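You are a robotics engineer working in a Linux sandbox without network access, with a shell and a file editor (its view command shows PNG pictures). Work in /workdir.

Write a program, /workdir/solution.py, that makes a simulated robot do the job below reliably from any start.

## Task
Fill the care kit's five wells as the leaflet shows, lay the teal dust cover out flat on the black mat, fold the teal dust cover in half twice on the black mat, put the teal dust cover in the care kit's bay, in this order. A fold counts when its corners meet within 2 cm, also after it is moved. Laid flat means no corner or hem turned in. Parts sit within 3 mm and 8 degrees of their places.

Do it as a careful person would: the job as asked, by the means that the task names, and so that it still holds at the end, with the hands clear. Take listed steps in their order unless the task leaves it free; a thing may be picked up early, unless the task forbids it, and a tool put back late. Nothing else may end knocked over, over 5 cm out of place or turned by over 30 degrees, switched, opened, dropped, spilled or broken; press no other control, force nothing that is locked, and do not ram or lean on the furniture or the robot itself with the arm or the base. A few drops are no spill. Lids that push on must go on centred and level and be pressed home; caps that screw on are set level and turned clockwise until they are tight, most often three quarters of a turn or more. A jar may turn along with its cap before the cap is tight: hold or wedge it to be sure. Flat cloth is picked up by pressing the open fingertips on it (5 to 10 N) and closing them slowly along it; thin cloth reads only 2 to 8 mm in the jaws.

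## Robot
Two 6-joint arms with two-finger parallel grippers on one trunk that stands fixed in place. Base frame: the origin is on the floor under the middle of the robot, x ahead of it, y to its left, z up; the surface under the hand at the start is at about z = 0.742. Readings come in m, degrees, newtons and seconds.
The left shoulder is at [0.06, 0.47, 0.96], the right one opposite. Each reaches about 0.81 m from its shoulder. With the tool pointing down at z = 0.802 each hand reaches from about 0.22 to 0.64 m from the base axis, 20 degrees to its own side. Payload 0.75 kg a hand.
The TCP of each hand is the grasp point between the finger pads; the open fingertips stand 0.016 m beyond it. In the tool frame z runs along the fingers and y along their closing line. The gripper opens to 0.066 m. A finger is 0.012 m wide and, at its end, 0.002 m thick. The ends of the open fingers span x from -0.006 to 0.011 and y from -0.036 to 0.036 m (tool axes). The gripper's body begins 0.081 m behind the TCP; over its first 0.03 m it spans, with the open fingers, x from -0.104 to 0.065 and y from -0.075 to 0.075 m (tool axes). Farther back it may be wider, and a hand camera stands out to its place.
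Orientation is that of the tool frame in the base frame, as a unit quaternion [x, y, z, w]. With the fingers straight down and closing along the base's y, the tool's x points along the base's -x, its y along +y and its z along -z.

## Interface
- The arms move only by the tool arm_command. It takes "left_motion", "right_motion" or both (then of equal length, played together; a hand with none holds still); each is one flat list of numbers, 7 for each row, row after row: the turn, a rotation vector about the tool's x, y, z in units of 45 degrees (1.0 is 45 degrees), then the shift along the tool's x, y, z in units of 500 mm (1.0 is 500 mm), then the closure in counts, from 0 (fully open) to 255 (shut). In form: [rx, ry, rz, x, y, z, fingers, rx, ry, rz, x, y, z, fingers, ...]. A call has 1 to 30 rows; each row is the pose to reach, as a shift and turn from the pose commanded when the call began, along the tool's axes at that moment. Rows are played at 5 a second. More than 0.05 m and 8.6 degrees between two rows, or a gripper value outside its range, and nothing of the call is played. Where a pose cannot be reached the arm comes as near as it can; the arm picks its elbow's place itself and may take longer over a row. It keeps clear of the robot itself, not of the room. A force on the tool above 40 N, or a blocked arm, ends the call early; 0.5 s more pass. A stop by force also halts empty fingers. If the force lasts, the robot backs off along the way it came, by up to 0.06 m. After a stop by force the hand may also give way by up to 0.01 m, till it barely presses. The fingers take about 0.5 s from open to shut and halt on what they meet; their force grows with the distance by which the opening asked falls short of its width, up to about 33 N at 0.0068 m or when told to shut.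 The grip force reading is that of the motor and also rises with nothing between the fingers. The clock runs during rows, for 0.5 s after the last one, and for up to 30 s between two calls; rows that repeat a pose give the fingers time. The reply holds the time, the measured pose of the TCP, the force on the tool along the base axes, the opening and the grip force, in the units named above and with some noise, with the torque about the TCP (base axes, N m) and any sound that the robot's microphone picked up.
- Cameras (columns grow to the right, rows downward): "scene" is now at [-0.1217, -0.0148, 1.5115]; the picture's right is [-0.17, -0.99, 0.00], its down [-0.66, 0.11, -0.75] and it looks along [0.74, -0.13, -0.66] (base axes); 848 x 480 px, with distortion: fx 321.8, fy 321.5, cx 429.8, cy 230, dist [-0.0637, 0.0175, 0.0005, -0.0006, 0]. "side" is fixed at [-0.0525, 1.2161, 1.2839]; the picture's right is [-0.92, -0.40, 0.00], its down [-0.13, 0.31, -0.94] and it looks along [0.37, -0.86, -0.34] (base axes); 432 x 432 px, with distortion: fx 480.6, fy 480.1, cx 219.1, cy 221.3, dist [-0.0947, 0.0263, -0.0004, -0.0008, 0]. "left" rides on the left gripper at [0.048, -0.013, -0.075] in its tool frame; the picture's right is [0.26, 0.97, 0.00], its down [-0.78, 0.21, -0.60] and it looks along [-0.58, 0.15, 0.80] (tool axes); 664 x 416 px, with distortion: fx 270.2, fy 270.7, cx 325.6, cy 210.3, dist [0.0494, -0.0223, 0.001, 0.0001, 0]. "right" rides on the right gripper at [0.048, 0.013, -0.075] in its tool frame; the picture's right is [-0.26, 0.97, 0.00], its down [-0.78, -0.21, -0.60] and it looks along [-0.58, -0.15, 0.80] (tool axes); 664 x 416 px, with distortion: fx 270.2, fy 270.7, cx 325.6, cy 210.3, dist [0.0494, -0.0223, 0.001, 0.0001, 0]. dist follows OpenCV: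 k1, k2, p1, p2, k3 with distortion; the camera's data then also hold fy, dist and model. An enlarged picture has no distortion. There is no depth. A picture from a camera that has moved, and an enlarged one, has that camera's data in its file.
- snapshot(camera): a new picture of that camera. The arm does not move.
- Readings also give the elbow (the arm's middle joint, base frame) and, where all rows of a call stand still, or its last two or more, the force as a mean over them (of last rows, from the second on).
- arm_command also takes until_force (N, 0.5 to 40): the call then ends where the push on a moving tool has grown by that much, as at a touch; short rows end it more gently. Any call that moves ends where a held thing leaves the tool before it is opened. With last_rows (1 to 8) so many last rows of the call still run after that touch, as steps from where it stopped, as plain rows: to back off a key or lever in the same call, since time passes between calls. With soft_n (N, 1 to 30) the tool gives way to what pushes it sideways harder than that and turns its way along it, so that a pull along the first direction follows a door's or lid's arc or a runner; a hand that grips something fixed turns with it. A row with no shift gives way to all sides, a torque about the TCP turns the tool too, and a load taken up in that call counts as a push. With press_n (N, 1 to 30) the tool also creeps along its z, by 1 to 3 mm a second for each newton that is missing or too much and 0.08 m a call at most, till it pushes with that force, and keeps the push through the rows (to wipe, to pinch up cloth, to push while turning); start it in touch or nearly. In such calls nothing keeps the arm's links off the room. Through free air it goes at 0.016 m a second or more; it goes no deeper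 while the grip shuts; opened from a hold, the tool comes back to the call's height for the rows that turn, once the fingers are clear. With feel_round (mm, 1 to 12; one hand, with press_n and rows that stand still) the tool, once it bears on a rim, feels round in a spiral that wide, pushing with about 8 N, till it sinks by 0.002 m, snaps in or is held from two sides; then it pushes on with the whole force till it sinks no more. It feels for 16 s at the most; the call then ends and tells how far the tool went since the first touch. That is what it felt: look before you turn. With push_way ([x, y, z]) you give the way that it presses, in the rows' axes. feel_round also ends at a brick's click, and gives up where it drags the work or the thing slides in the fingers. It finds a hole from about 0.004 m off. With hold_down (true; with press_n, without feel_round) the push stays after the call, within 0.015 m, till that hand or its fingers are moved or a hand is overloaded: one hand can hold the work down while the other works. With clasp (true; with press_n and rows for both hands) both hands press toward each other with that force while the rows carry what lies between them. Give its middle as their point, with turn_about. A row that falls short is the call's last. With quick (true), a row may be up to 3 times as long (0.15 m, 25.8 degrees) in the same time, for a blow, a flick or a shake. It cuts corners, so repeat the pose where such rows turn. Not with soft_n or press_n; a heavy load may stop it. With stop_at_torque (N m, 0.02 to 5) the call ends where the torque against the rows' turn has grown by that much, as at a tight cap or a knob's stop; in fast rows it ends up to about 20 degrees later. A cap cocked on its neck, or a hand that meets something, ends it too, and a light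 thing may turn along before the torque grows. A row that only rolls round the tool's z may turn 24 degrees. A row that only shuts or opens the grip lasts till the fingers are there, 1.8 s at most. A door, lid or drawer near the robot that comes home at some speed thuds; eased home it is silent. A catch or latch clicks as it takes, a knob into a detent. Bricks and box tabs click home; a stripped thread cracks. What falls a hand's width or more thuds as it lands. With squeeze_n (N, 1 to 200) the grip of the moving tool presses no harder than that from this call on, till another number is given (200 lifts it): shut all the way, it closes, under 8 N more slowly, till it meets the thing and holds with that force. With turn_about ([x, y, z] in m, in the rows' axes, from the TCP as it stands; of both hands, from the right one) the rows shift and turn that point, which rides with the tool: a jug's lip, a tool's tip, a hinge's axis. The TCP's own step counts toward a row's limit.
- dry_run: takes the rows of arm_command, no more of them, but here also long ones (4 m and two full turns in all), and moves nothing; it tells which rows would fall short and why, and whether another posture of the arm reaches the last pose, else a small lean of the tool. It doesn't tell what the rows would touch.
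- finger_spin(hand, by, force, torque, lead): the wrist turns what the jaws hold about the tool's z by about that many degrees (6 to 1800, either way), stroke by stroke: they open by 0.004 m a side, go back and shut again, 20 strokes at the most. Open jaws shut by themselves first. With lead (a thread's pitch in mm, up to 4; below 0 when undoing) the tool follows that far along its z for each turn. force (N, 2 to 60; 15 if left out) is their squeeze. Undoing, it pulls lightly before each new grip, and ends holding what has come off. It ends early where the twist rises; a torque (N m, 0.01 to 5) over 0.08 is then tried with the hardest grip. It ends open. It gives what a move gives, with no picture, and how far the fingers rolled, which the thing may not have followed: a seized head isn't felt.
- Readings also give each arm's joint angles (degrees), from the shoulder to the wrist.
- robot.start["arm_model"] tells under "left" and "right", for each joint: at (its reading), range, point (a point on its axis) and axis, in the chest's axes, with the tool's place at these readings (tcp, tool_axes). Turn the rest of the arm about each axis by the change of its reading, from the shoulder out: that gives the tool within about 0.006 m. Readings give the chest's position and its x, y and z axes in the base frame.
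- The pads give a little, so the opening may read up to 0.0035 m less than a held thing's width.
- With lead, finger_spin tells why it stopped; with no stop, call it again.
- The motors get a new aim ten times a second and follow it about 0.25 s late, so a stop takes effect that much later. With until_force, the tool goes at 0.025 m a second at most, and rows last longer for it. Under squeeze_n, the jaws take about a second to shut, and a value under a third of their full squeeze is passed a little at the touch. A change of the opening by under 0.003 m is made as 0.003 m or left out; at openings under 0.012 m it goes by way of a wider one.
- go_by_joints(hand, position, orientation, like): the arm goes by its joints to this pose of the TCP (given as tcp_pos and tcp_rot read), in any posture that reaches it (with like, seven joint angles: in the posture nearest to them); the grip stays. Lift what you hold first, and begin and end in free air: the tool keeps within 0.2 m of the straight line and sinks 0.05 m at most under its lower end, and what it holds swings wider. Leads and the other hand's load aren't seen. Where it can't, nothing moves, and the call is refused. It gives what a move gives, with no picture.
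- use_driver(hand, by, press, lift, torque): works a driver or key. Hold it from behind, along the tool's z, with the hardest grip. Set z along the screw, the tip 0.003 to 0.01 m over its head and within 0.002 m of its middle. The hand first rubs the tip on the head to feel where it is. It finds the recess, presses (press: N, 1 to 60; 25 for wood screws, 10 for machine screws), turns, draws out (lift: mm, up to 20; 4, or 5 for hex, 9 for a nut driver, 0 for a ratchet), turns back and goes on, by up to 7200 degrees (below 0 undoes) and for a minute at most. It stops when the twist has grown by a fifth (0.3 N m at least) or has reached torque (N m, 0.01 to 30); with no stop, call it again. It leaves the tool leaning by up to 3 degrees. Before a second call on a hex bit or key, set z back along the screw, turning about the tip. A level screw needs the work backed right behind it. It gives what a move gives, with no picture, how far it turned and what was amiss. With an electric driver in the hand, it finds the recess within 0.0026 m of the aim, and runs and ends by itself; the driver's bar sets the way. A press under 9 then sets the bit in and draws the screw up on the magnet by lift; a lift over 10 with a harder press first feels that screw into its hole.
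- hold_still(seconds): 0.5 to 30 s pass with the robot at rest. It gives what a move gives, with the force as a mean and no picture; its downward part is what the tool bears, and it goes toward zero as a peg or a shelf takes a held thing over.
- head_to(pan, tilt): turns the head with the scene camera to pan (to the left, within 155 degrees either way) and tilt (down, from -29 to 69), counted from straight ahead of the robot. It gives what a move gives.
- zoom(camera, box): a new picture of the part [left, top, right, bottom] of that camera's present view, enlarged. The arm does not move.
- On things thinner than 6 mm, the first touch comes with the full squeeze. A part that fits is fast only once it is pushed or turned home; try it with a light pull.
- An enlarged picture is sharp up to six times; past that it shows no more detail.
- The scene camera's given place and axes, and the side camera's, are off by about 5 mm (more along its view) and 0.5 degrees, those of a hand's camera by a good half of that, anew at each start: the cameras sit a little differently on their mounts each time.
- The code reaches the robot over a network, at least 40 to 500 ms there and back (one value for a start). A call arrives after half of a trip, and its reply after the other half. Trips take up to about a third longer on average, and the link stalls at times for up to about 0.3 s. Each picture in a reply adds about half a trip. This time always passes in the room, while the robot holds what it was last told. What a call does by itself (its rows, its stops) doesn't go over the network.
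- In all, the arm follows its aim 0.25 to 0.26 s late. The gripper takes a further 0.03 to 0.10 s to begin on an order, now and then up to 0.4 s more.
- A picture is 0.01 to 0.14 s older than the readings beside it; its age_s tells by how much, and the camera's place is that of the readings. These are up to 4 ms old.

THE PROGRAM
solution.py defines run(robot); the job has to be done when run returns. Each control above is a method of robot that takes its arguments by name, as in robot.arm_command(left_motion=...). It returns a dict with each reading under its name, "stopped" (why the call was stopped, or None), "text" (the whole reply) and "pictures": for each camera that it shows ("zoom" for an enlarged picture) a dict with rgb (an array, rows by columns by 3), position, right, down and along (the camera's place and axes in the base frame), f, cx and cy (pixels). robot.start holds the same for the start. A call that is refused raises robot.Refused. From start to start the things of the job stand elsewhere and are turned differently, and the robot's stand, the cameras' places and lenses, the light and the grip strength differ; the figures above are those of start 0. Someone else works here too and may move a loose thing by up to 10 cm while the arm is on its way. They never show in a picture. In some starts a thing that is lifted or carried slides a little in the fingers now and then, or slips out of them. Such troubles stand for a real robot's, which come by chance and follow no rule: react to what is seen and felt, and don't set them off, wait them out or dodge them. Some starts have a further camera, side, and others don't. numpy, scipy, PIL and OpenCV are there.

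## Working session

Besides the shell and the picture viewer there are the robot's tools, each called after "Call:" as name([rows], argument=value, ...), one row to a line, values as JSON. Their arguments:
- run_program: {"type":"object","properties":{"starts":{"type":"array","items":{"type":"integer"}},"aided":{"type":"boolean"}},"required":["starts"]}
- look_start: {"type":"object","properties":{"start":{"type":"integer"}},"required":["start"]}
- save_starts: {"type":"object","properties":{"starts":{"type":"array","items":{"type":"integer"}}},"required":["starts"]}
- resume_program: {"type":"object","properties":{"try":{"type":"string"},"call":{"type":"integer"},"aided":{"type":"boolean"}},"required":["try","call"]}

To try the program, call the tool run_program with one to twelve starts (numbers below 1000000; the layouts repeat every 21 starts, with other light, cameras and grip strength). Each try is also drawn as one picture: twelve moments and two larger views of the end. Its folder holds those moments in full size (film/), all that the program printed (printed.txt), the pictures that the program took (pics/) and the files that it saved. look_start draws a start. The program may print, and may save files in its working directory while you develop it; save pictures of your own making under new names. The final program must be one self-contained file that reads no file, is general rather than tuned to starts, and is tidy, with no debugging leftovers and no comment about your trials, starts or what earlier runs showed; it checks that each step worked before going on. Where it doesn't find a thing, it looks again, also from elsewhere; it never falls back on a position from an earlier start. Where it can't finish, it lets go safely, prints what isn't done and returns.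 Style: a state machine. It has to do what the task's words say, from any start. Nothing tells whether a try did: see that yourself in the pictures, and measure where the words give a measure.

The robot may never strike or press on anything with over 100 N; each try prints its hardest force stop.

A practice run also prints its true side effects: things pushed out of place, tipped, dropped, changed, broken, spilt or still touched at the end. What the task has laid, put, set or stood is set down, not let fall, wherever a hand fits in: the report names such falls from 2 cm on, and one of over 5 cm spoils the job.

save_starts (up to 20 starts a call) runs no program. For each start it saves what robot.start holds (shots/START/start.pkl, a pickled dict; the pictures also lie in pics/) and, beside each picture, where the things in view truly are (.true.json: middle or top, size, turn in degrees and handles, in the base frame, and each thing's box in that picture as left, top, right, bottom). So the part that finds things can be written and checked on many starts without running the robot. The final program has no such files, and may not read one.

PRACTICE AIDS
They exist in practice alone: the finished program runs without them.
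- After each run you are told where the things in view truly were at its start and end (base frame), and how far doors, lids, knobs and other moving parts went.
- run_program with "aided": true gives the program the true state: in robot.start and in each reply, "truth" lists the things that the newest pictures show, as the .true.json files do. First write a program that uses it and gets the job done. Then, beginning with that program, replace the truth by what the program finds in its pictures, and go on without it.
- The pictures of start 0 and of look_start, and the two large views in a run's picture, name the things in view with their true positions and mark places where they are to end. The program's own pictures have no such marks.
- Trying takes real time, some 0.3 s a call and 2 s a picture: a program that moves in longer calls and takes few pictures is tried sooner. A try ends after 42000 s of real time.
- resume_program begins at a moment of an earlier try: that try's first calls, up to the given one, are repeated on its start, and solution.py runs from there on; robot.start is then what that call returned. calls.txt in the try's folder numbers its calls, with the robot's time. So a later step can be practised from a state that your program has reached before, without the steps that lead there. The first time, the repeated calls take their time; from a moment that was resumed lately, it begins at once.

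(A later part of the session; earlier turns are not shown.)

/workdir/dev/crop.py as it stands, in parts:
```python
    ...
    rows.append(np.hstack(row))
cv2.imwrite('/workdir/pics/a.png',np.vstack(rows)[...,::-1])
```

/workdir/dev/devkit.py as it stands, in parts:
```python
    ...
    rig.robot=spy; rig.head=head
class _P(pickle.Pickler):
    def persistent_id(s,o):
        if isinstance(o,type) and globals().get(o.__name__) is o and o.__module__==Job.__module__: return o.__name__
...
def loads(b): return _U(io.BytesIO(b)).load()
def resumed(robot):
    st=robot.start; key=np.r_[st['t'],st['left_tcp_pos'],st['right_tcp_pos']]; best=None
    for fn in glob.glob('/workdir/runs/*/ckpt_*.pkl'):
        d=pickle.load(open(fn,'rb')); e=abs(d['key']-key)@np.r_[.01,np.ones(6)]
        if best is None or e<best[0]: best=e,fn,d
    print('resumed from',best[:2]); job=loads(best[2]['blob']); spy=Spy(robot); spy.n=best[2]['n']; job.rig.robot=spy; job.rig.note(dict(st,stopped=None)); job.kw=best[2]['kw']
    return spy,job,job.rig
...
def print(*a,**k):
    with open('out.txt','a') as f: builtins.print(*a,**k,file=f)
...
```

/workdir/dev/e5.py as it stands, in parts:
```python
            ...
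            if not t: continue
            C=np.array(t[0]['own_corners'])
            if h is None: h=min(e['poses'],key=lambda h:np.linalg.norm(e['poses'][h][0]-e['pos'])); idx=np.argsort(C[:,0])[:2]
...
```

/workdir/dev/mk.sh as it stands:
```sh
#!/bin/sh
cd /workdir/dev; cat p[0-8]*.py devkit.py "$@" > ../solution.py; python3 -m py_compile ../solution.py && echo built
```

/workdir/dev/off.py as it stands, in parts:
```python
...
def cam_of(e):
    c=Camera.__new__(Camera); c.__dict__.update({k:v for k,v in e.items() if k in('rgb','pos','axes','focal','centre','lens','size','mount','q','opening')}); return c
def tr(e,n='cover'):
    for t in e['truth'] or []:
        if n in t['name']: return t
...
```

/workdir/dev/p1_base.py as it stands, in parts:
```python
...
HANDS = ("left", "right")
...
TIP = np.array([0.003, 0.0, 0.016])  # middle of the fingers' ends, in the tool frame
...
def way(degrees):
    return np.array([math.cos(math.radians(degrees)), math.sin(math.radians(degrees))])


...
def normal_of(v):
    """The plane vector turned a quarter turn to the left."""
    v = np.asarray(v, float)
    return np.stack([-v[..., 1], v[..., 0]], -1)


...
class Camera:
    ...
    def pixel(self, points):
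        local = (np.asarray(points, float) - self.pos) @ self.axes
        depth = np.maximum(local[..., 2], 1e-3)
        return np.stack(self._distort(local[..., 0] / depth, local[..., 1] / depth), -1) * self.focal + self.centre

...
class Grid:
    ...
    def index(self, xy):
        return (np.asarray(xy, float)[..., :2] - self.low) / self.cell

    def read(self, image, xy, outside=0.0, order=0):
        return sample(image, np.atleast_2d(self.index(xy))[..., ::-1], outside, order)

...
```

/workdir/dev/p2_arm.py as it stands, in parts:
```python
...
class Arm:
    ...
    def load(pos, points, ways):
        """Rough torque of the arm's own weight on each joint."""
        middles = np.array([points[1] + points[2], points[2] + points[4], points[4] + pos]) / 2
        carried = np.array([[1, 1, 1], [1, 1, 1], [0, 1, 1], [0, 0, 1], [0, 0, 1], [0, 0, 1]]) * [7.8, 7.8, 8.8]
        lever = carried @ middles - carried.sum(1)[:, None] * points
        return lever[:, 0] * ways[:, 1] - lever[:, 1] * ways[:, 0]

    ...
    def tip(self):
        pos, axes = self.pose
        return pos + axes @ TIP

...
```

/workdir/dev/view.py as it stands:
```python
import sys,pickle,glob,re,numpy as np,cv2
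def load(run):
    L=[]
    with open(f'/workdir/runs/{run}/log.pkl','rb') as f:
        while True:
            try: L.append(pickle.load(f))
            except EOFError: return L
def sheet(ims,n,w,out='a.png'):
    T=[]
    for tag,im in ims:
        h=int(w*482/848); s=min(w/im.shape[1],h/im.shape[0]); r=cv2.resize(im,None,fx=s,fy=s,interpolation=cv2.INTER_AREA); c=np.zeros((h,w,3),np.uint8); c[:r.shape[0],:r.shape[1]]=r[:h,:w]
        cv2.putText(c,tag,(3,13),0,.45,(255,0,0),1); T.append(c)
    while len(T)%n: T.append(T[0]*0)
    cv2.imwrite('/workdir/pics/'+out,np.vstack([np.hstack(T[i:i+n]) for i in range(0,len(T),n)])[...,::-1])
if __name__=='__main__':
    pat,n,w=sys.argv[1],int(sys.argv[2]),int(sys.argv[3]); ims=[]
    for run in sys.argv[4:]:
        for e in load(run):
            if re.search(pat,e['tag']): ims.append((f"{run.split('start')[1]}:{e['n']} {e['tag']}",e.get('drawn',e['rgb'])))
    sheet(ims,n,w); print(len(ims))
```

```bash
cd /workdir/dev; python3 - <<'E'
import pickle,glob,numpy as np
M=[pickle.load(open(f,'rb'))['mat'] for f in glob.glob('cache/cal_*.pkl')]
print(sorted((round(float(m[0][0]),3),round(float(m[0][1]),3),round(float(m[1]),1)) for m in M))
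E
cat exp35.py off.py mock.py; grep -n -i -A3 'dry_run' ../runs/06[6-9]*/out.txt | head -40; grep -n 'dry' ../runs/0[67]*/calls.txt | head -3
```

```text
[(0.473, -0.084, -0.2), (0.473, 0.11, -0.4), (0.475, -0.178, 0.4), (0.475, 0.116, 0.1), (0.477, -0.084, -0.6), (0.479, -0.08, -0.1), (0.479, 0.126, 0.5), (0.48, -0.082, -0.4), (0.48, -0.077, 0.1), (0.48, 0.126, 0.3), (0.481, -0.074, 0.4), (0.482, -0.091, -0.4), (0.482, -0.084, -0.0), (0.483, -0.081, -0.4), (0.483, 0.074, 0.1), (0.484, -0.08, 0.3), (0.484, 0.121, 0.2), (0.484, 0.123, 0.4), (0.486, 0.122, 0.0)]
def dry(rig,h,pose):
    arm=rig[h]; q=arm.solve(*pose,arm.q); o,F=arm.chain(arm.aim)[:2]; p,A=arm.chain(q-arm.play(q)[0])[:2]
    r=rig.robot.dry_run(**{h+'_motion':np.r_[np.degrees(rotvec(F.T@A))/45,(p-o)@F/.5,arm.grip].tolist()}); return r['text'].replace('\n',' | ')[:420]
def run(robot):
    global JOB
    spy,job,rig=quick_setup(robot); JOB=job; PICS.clear(); rig.look('scene'); self=job
    s=sgn(self); h,k=roles(self); arm=rig[h]
    M=rig[k].tip[:2]; ey=unit(arm.tip[:2]-M); ex=s*normal_of(ey)
    let_go(rig,{h:-ex},.04)
    rig.move({k:[tip_pose(rig[k].tip,rot(at(ey,0)*s*math.radians(12))@rig[k].pose[1])]})
    C=M-.016*ey+.143*ex; G=C+.018*ey-.02*ex
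    A=corner_axes(s,HD,0); out=np.array([0,.075*s]); W=.056
    travel(rig,{h:flat(at(G+out,MAT_Z+.05),A,W)},self.blocks,W)
    for hd,dip,x,z in((-95,45,0,-.014),(-95,45,.02,-.014),(-95,45,.04,-.014),(-95,52,0,-.014),(-95,60,0,-.014),(-110,45,0,-.014),(-95,45,0,.0),(-95,45,0,.02)):
        print(hd,dip,x,z,dry(rig,h,flat(at(G+out+[x,0],MAT_Z+z),corner_axes(s,hd,0,dip),W)))
    rig.move({h:[flat(at(G+out,MAT_Z-.014),A,W)]},.1); print(spy.last['text'])
    keep(self,rig.enlarge(np.array([[.15,-.1,.7],[.15,-.45,.95],[.4,-.45,.95],[.4,-.1,.74]])),'head')
    try:
        r=spy.snapshot(camera='side'); keep(self,Camera(r['pictures']['side']),'side')
    except Exception as e: print(e)
    keep(self,rig.look(k),'other')
# offline helpers: loads the program's parts and logged pictures
import glob,sys,pickle
for fn in sorted(glob.glob('/workdir/dev/p[0-8]*.py')): exec(compile(open(fn).read(),fn,'exec'))
np.set_printoptions(precision=4,suppress=True,linewidth=200)
from view import load,sheet
def cam_of(e):
    c=Camera.__new__(Camera); c.__dict__.update({k:v for k,v in e.items() if k in('rgb','pos','axes','focal','centre','lens','size','mount','q','opening')}); return c
def tr(e,n='cover'):
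    for t in e['truth'] or []:
        if n in t['name']: return t
def mark(im,cam,xy,col,r=3,z=None):
    for p in np.atleast_2d(xy):
        u=cam.pixel(p if len(p)==3 else at(p,z or CLOTH_Z)); cv2.circle(im,(int(round(u[0])),int(round(u[1]))),r,col,-1 if r<3 else 1)
# kinematic stand-in for the robot, to catch errors and reach problems offline
from off import *
import traceback
def hook(*a): pass
import off; off.hook=hook
class Mock:
    class Refused(Exception): pass
    def __init__(s,n):
        s.start=pickle.load(open(f'/workdir/shots/{n}/start.pkl','rb')); s.A={h:Arm(h,s.start) for h in HANDS}; s.t=0; s.n=0
        s.q={h:s.A[h].q.copy() for h in HANDS}; s.aim={h:s.q[h].copy() for h in HANDS}; s.w={h:.066 for h in HANDS}; s.held=.002; s.trace=[]
        for a in s.A.values(): a.fit=np.zeros(20)
    def reply(s):
        r=dict(stopped=None,t=s.t); s.n+=1
        for h in HANDS:
            r[h+'_joint angles']=np.insert(np.degrees(s.q[h]),2,0); r[h+'_tcp_pos']=s.A[h].chain(s.q[h])[0]; r[h+'_width']=s.w[h]; r[h+'_wrist_force']=[0,0,0]; r[h+'_gripper_force']=0
        return r
    def step(s,h,aim):
        s.aim[h]=aim; sag,trail=s.A[h].play(aim); s.q[h]=np.clip(s.q[h],aim+sag-trail,aim+sag+trail)
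    def ik(s,h,pos,R,q):
        a=s.A[h]; q=q.copy()
        for _ in range(30):
            p,ax,pts,ways=a.chain(q); e=np.r_[pos-p,rotvec(R@ax.T)]
            if abs(e).max()<1e-7: return q
            q+=np.linalg.solve(a.jacobian(p,pts,ways).T@a.jacobian(p,pts,ways)+1e-9*np.eye(6),a.jacobian(p,pts,ways).T@e)
        raise RuntimeError('ik')
    def arm_command(s,left_motion=None,right_motion=None,**k):
        M={h:np.reshape(m,(-1,7)) for h,m in(('left',left_motion),('right',right_motion)) if m is not None}
        base={h:s.A[h].chain(s.aim[h])[:2] for h in M}; n=len(next(iter(M.values()))); assert n<=30 and all(len(m)==n for m in M.values())
        for i in range(n):
            for h,m in M.items():
                p,R=base[h]; P=p+R@m[i,3:6]*.5; Q=R@rot(np.radians(m[i,:3]*45)); p0,R0=s.A[h].chain(s.aim[h])[:2]
                assert length(P-p0)<=.05 and np.degrees(length(rotvec(R0.T@Q)))<=8.6 and 0<=m[i,6]<=255
                s.step(h,s.ik(h,P,Q,s.aim[h])); s.w[h]=max(.066*(1-m[i,6]/255),s.held)
            s.trace.append({h:s.q[h].copy() for h in HANDS})
        s.t+=.2*n+.8; return s.reply()
    def go_by_joints(s,hand,position,orientation,like):
        s.step(hand,np.radians(np.array(like)[JOINTS])); s.t+=2; return s.reply()
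    def hold_still(s,seconds): s.t+=seconds; return s.reply()
def top_camera(poly,c):
    f=900; cam=Camera(dict(rgb=np.zeros((482,848,3),np.uint8),position=[.48,c,1.75],right=[0,-1,0],down=[-1,0,0],along=[0,0,-1],f=f,cx=424,cy=241))
    im=np.full((482,848,3),70,np.uint8); cv2.fillPoly(im,[np.round(cam.pixel(at(poly,CLOTH_Z))).astype(np.int32)],(60,170,170)); cam.rgb=im; return cam
def rect(x0,x1,y0,y1): return np.array([[x0,y0],[x1,y0],[x1,y1],[x0,y1]])
def make(n,c):
    m=Mock(n); job=Job(m); rig=job.rig
    for h in HANDS: rig[h].fit=np.zeros(20); rig.jump(h,rig[h].posture(*job.rest_pose(h)))
    job.mat=Mat([.48,c],0); cc=job.mat.centre; job.bay=cc+[.035,-.395]
    job.kit=Kit([.3285,c-.395],0); job.blocks=[job.kit.block]+[block_of(ITEMS[k],job.kit.seat(k)) for k in range(5)]+[Block(cc+[.33,0.03],.85,half=(.1,.25)),Block(cc+[.37,0.03],1.01,half=(.08,.25))]
    return m,job
if __name__=='__main__':
  for style in ('across','perp'):
   off.PARAMS.update(style=style,closing='rows' if style=='across' else 'shift')
   for c in (.12,.07,-.08,-.18):
    m,job=make(0,c); y=c-.015*np.sign(c)+.005; S={}
    def see(tag):
        if tag=='inspect': S['k']=S.get('k',0)+1
        k=S['k']
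        if tag=='inspect' and k==1: P=np.array([[.35,c+.03],[.35,c-.03],[.5,c-.07],[.6,c],[.45,c+.04]])
        elif tag=='inspect' and k==2: P=np.array([[.58,c+.26],[.35,c+.1],[.4,c+.02],[.35,c-.08],[.58,c-.22]]); P=np.array([[.58,c+.26],[.35,c-.085],[.58,c-.22]]) if style=='across' else np.array([[.58,c+.26],[.35,c+.125],[.58,c-.22]])
        elif tag=='inspect': P=rect(.305,.605,y-.21,y+.21)
        elif tag[:4]=='tail':
            d=job.direction; S['t']=S.get('t',0)+1
            if tag=='tail': S['tail']=job.rig[job.holder].tip[:2]-d*(.33 if S['t']==1 else .44)
            t=S['tail']; P=np.array([t,t+d*.1+normal_of(d)*.07,t+d*.25,t+d*.1-normal_of(d)*.07])
        elif tag=='fold1': P=rect(.305,.455,y-.21,y+.21)
        else: P=rect(.305,.455,*sorted([y,y-.21*np.sign(c)]))
        job.cloth=find_cloth(top_camera(P,c)); return job.cloth
    job.see_cloth=see; state='inspect'; seq=[]
    try:
        while state:
            k0=len(m.trace); s0=state; state=getattr(job,state)()
            g=min([hand_gap(m.A[h].chain(r[h])[:2],.03,job.blocks[1:]) for r in m.trace[k0::3] for h in HANDS]+[1]); b=min([between_hands(*[m.A[h].chain(r[h])[:2] for h in HANDS]) for r in m.trace[k0::3]]+[1])
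            seq.append('%s(%.0f g%.0f b%.0f)'%(s0,m.t,g*1e3,b*1e3))
    except Exception: traceback.print_exc(limit=-4)
    print(style,c,*seq)
../runs/068_start11/calls.txt:62:62 147.3 s dry_run
../runs/068_start11/calls.txt:63:63 147.5 s dry_run
../runs/068_start11/calls.txt:64:64 147.7 s dry_run
```

```bash
cd /workdir/dev; grep -v '^G\|^==' ../runs/068_start11/out.txt | head -30 | cut -c1-600; for r in 1 3 6 12 13 20; do python3 - <<E
import pickle,glob
from off import *
import io
fn=sorted(glob.glob('/workdir/runs/082_start$r/ckpt_*.pkl'))[0]
src=open('devkit.py').read(); exec(src[src.index('class _P'):src.index('def resumed')])
j=loads(pickle.load(open(fn,'rb'))['blob']); print($r,j.mat.centre,j.mat.turn, {h:(j.rig[h].fit[[0,1,2,3,4,5,9,10,11]]).round(3).tolist() for h in HANDS})
E
done; cat p3_survey.py | sed -n 1,75p
```

```text
resumed from (np.float64(0.000600000000000071), '/workdir/runs/067_start11/ckpt_56.pkl')
   [reply] 62 right hand would fall short row 1 (row 1: the arm would meet the robot's body; short by 0.01 m and 0.0 degrees; no clear posture reaches the last pose from here; it does with the tool turned by [-11.0, 7.0, 7.0] degrees about the base axes)
-95 45 0 -0.014 right hand would fall short: row 1 (row 1: the arm would meet the robot's body; short by 0.01 m and 0.0 degrees; no clear posture reaches the last pose from here; it does with the tool turned by [-11.0, 7.0, 7.0] degrees about the base axes)
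-95 45 0.02 -0.014 every row is in reach
-95 45 0.04 -0.014 every row is in reach
   [reply] 65 right hand would fall short row 1 (row 1: the arm would meet the robot's body; short by 0.006 m and 1.0 degrees; no clear posture reaches the last pose from here; it does with the tool turned by [-11.0, 8.0, 6.0] degrees about the base axes)
-95 52 0 -0.014 right hand would fall short: row 1 (row 1: the arm would meet the robot's body; short by 0.006 m and 1.0 degrees; no clear posture reaches the last pose from here; it does with the tool turned by [-11.0, 8.0, 6.0] degrees about the base axes)
   [reply] 66 right hand would fall short row 1 (row 1: the arm would meet the robot's body; short by 0.004 m and 1.0 degrees; no clear posture reaches the last pose from here; it does with the tool turned by [-11.0, 9.0, 5.0] degrees about the base axes)
-95 60 0 -0.014 right hand would fall short: row 1 (row 1: the arm would meet the robot's body; short by 0.004 m and 1.0 degrees; no clear posture reaches the last pose from here; it does with the tool turned by [-11.0, 9.0, 5.0] degrees about the base axes)
-110 45 0 -0.014 every row is in reach
-95 45 0 0.0 every row is in reach
-95 45 0 0.02 every row is in reach
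t: 150.2
left_tcp_pos: [0.2631, -0.0048, 0.7681]
left_tcp_rot: [0.086, 0.991, -0.101, -0.029]
left_wrist_force: [6.3, -12.0, -8.0]
left_torque: [0.2, 0.06, -0.06]
left_width: 0.0022
left_gripper_force: 32.4
left_joint angles: [63.4, 42.3, 0.0, 84.2, 12.4, 46.0, 45.4]
left_elbow: [0.17, 0.25, 1.1421]
right_tcp_pos: [0.2377, -0.2049, 0.7695]
right_tcp_rot: [-0.027, 0.927, 0.374, -0.004]
right_wrist_force: [-4.7, -4.4, 8.7]
right_torque: [-0.43, -0.05, 0.0]
right_width: 0.0547
right_gripper_force: 0.2
right_joint angles: [34.6, 24.0, 0.0, 147.1, 113.3, 39.7, -79.2]
right_elbow: [0.2049, -0.3699, 1.21]
right hand out of reach, approached as far as the arm can: row 4 (row 4: the arm would meet the robot's body; short by 0.013 m and 0.0 degrees)
1 [0.4834 0.0737] 0.14174032625820052 {'left': [-0.0, 0.008, 0.003, -0.008, -0.014, 0.029, -0.003, 0.003, -0.001], 'right': [0.005, -0.006, -0.003, -0.009, -0.024, 0.068, -0.001, 0.004, 0.0]}
3 [ 0.4791 -0.0797] -0.11347748305764628 {'left': [-0.023, -0.001, -0.007, 0.088, 0.003, -0.018, -0.001, 0.005, -0.001], 'right': [-0.002, 0.004, -0.006, 0.009, 0.026, -0.021, 0.003, -0.001, -0.0]}
6 [0.4734 0.1097] -0.4331184197202596 {'left': [0.007, 0.002, 0.001, -0.004, 0.021, 0.009, -0.0, -0.008, -0.0], 'right': [-0.014, -0.002, -0.001, 0.031, 0.022, 0.048, -0.008, -0.009, -0.001]}
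12 [ 0.4773 -0.084 ] -0.5773965819875515 {'left': [0.011, -0.003, 0.003, -0.009, 0.031, 0.045, 0.009, -0.0, -0.001], 'right': [-0.01, 0.005, 0.002, 0.003, 0.037, -0.011, -0.001, 0.0, -0.001]}
13 [0.4837 0.123 ] 0.3988387986131557 {'left': [0.004, 0.003, -0.014, -0.039, 0.011, 0.039, 0.001, -0.001, -0.001], 'right': [0.009, 0.001, 0.004, 0.002, 0.02, 0.017, 0.014, 0.0, -0.001]}
20 [ 0.4879 -0.0891] -0.4714436783572581 {'left': [-0.001, 0.015, -0.012, 0.035, 0.008, -0.018, 0.014, -0.004, 0.002], 'right': [0.008, 0.005, -0.004, -0.045, 0.019, 0.041, 0.009, -0.006, -0.003]}

# ---------------------------------------------------------------- the mat, and calibration against it

class Mat:
    """The black mat: its middle and turn fix the frame in which all else is measured."""

    def __init__(self, centre, turn):
        self.centre, self.turn = np.array(centre, float), turn
        self.axes = np.array([way(turn), way(turn + 90)])

    def place(self, local):
        return self.centre + np.asarray(local, float) @ self.axes

    def local(self, xy):
        return (np.asarray(xy, float)[..., :2] - self.centre) @ self.axes.T

    def outline(self, grow=0.0):
        return self.place((MAT_HALF + grow) * [[-1, -1], [1, -1], [1, 1], [-1, 1]])

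    def rim(self, step=0.012):
        """Points along the straight parts of the edges, and the outward way at each."""
        points, outward = [], []
        for axis, sign in itertools.product((0, 1), (-1, 1)):
            reach = MAT_HALF[1 - axis] - 0.025
            for along in np.arange(-reach, reach, step):
                points.append(np.roll([sign * MAT_HALF[axis], along], axis))
                outward.append(np.roll([sign, 0], axis))
        return at(self.place(points), MAT_Z), at(np.array(outward) @ self.axes, 0.0)


def finger_shade(camera, margin=0.004):
    """Mask of the pixels of a hand camera's picture that its own fingers may cover."""
    arm_axes = camera.axes @ camera.mount[0].T
    arm_pos = camera.pos - arm_axes @ camera.mount[1]
    mask = np.zeros(camera.rgb.shape[:2], np.uint8)
    for side in (-1, 1):
        for near, far in zip(np.linspace(0.016 + margin, -0.055, 9), np.linspace(0.016 + margin, -0.055, 9)[1:]):
            corners = [[0.003 + sx * (0.006 + margin + 0.25 * (0.016 - z)),
                        side * (camera.opening / 2 + (0.003 + margin + 0.45 * (0.016 - z) if outer else -margin)), z]
                       for z in (near, far) for sx in (-1, 1) for outer in (0, 1)]
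            pixels = np.clip(camera.pixel(arm_pos + np.array(corners) @ arm_axes.T), -2000, 2000)
            cv2.fillConvexPoly(mask, cv2.convexHull(pixels.astype(np.int32)), 1)
    return mask > 0


def brightness(camera):
    """The picture's brightness, as a share of the table's; pixels behind the fingers are NaN."""
    value = cv2.GaussianBlur(camera.light().mean(2), (0, 0), 0.6)
    if hasattr(camera, "mount"):
        value[finger_shade(camera)] = np.nan
    return value / np.nanpercentile(value, 95)


def find_rim(camera, value, points, outward, reach):
    """Where the step from dark mat to light table lies near each rim point: (point numbers, pixels)."""
    pixels = camera.pixel(points)
    across = unit(normal_of(camera.pixel(points + 0.001 * cross(outward, UP)) - pixels))
    across *= np.sign(((camera.pixel(points + 0.001 * outward) - pixels) * across).sum(1))[:, None]
    steps = np.arange(-reach - 3, reach + 3.01, 0.5)
    profiles = sample(value, pixels[:, None] + steps[:, None] * across[:, None])
    inside, outside = profiles[:, :-12], profiles[:, 12:]
    with np.errstate(invalid="ignore"):
        rise = np.where((inside < 0.3) & (outside > 0.4) & (outside > 3 * inside), outside - inside, 0.0)
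    numbers, found = [], []
    for i in np.flatnonzero((rise.max(1) > 0) & camera.shows(points, -reach)):
        k = int(np.argmax(rise[i] > 0.8 * rise[i].max()))
        k += int(np.argmax(rise[i, k:k + 6]))
        part = profiles[i, k:k + 13]
        if np.isnan(part).any():
            continue
        middle = (part[0] + part[-1]) / 2
        j = int(np.argmax(part > middle))
        numbers.append(i)
        found.append(pixels[i] + across[i] * (steps[k + j - 1] + 0.5 * (middle - part[j - 1]) / (part[j] - part[j - 1])))
    return np.array(numbers, int), np.array(found).reshape(-1, 2)
```

```bash
cd /workdir/dev; cat > e6.py <<'E'
from off import *
ims=[]
for run in sys.argv[1:]:
    L=load(run); on=False; tip=None
    for e in L:
        if e['tag']=='near': on=True
        if on and e['tag'] in('shut','landedh'):
            cam=cam_of(e); h=min(e['poses'],key=lambda h:np.linalg.norm(e['poses'][h][0]-e['pos'])); p,R,w=e['poses'][h]
            im=e['rgb'].copy(); u=cam.pixel(p+R@TIP).astype(int); K=4; x0,y0=u[0]-90,u[1]-50
            big=cv2.resize(im[y0:y0+170,x0:x0+180],None,fx=K,fy=K,interpolation=cv2.INTER_CUBIC)
            for d in range(0,50,10):
                v=(cam.pixel(p+R@(TIP+[.006+.2*d*1e-3,0,-d*1e-3]))-[x0,y0]+.5)*K; cv2.circle(big,tuple(v.astype(int).tolist()),3,(255,255,0),-1)
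            for c in tr(e)['own_corners']:
                v=(cam.pixel(np.array(c))-[x0,y0]+.5)*K
                if abs(v).max()<2000: cv2.circle(big,tuple(v.astype(int).tolist()),7,(255,0,0),1)
            cv2.putText(big,run+e['tag'],(5,20),0,.7,(255,0,0),2); ims.append(cv2.resize(big,None,fx=.66,fy=.66,interpolation=cv2.INTER_AREA))
            if e['tag']=='landedh': tip=p+R@TIP; s=np.sign(tip[1]); F=np.array([way(9*s),s*normal_of(way(9*s))]); print(run,'landed',((np.array(tr(e)['own_corners'])-tip)[:,:2]@F.T*1e3).round().tolist())
        if tip is not None and e['tag']=='packet': print(run,'packet',((np.array(tr(e)['own_corners'])-tip)[:,:2]@F.T*1e3).round().tolist()); break
while len(ims)%4: ims.append(ims[0]*0)
cv2.imwrite('/workdir/pics/a.png',np.vstack([np.hstack(ims[i:i+4]) for i in range(0,len(ims),4)])[...,::-1])
E
python3 e6.py 082_start1 082_start13 072_start11 082_start20
```

```text
082_start1 landed [[2.0, 9.0], [-2.0, 13.0], [24.0, 34.0], [14.0, 41.0]]
082_start1 packet [[9.0, 11.0], [24.0, 7.0], [24.0, 34.0], [15.0, 41.0]]
082_start13 landed [[4.0, 5.0], [-4.0, 12.0], [13.0, 48.0], [19.0, 36.0]]
082_start13 packet [[18.0, 8.0], [6.0, 9.0], [14.0, 46.0], [19.0, 36.0]]
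072_start11 landed [[-3.0, 14.0], [-18.0, 17.0], [13.0, 37.0], [16.0, 22.0]]
072_start11 packet [[18.0, 23.0], [17.0, 26.0], [13.0, 37.0], [16.0, 23.0]]
082_start20 landed [[14.0, -3.0], [-102.0, -52.0], [17.0, 20.0], [10.0, 31.0]]
082_start20 packet [[16.0, -8.0], [-102.0, -51.0], [17.0, 20.0], [10.0, 32.0]]
```

View /workdir/pics/a.png

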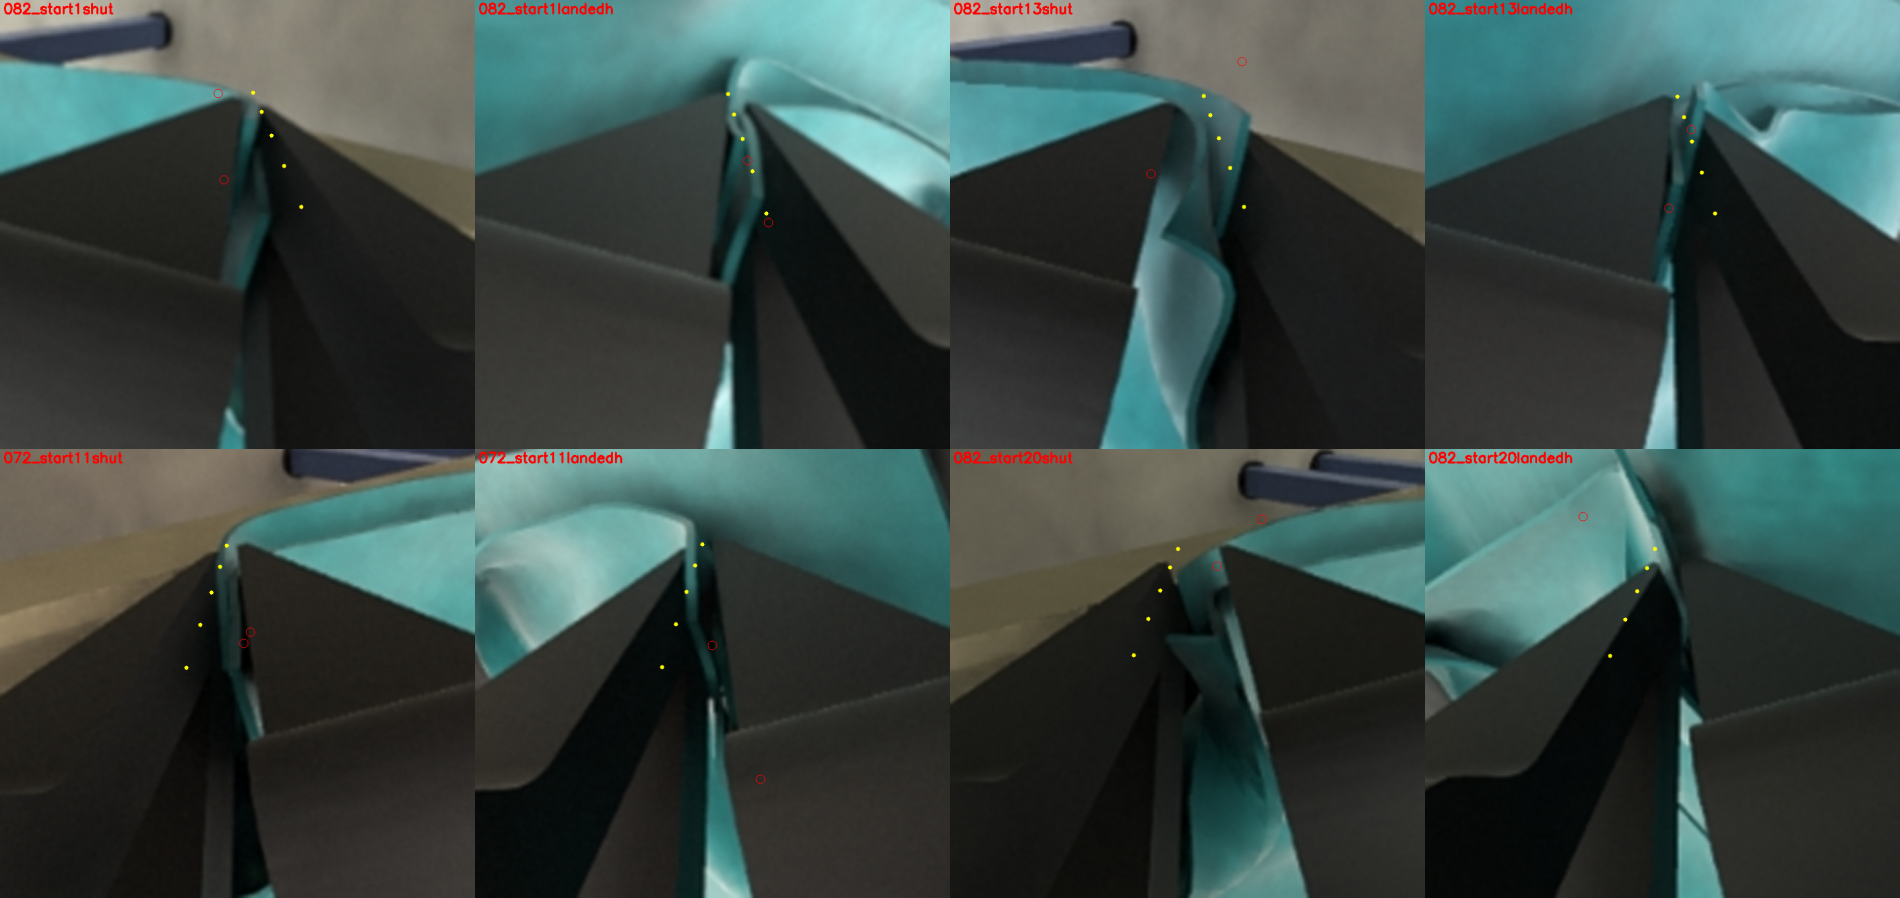

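```bash
cd /workdir/dev; python3 - <<'E'
from off import *
import io
src=open('devkit.py').read(); exec(src[src.index('class _P'):src.index('def resumed')])
for r in ['082_start%d'%k for k in (1,3,6,12,13,20,2,19)]+['072_start11']:
    fn=sorted(glob.glob('/workdir/runs/%s/ckpt_*.pkl'%r))[0]
    j=loads(pickle.load(open(fn,'rb'))['blob']); t=next(filter(None,(tr(e,'mat') for e in load(r))))
    print(r,j.mat.centre,round(j.mat.turn,2),{k:v for k,v in t.items() if k in('centre','top','turn','yaw')}, ((np.array(t.get('centre',t.get('top')))[:2]-j.mat.centre)*1e3).round(1))
print(t); print(tr(load(r)[-1]))
E
```

```text
082_start1 [0.4834 0.0737] 0.14 {'top': [0.48, 0.07, 0.742], 'yaw': -90.0} [-3.4 -3.7]
082_start3 [ 0.4791 -0.0797] -0.11 {'top': [0.48, -0.08, 0.742], 'yaw': -90.0} [ 0.9 -0.3]
082_start6 [0.4734 0.1097] -0.43 {'top': [0.48, 0.12, 0.742], 'yaw': -90.0} [ 6.6 10.3]
082_start12 [ 0.4773 -0.084 ] -0.58 {'top': [0.48, -0.08, 0.742], 'yaw': -90.0} [2.7 4. ]
082_start13 [0.4837 0.123 ] 0.4 {'top': [0.48, 0.12, 0.742], 'yaw': -90.0} [-3.7 -3. ]
082_start20 [ 0.4879 -0.0891] -0.47 {'top': [0.48, -0.08, 0.742], 'yaw': -90.0} [-7.9  9.1]
082_start2 [ 0.4753 -0.1775] 0.36 {'top': [0.48, -0.18, 0.742], 'yaw': -90.0} [ 4.7 -2.5]
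082_start19 [0.4794 0.1222] 0.05 {'top': [0.48, 0.12, 0.742], 'yaw': -90.0} [ 0.6 -2.2]
072_start11 [ 0.4836 -0.0798] 0.28 {'top': [0.48, -0.08, 0.742], 'yaw': -90.0} [-3.6 -0.2]
{'name': 'black mat', 'top': [0.48, -0.08, 0.742], 'size': [0.496, 0.396], 'yaw': -90.0}
{'name': 'teal dust cover', 'centre': [0.483, -0.092, 0.747], 'corners': [[0.41, 0.014, 0.758], [0.361, -0.138, 0.745], [0.553, -0.198, 0.744], [0.604, -0.052, 0.775]], 'top_z': 0.775, 'own_corners': [[0.56, -0.185, 0.752], [0.559, -0.188, 0.749], [0.553, -0.198, 0.744], [0.558, -0.185, 0.747]], 'lies_open': 0.26}
```

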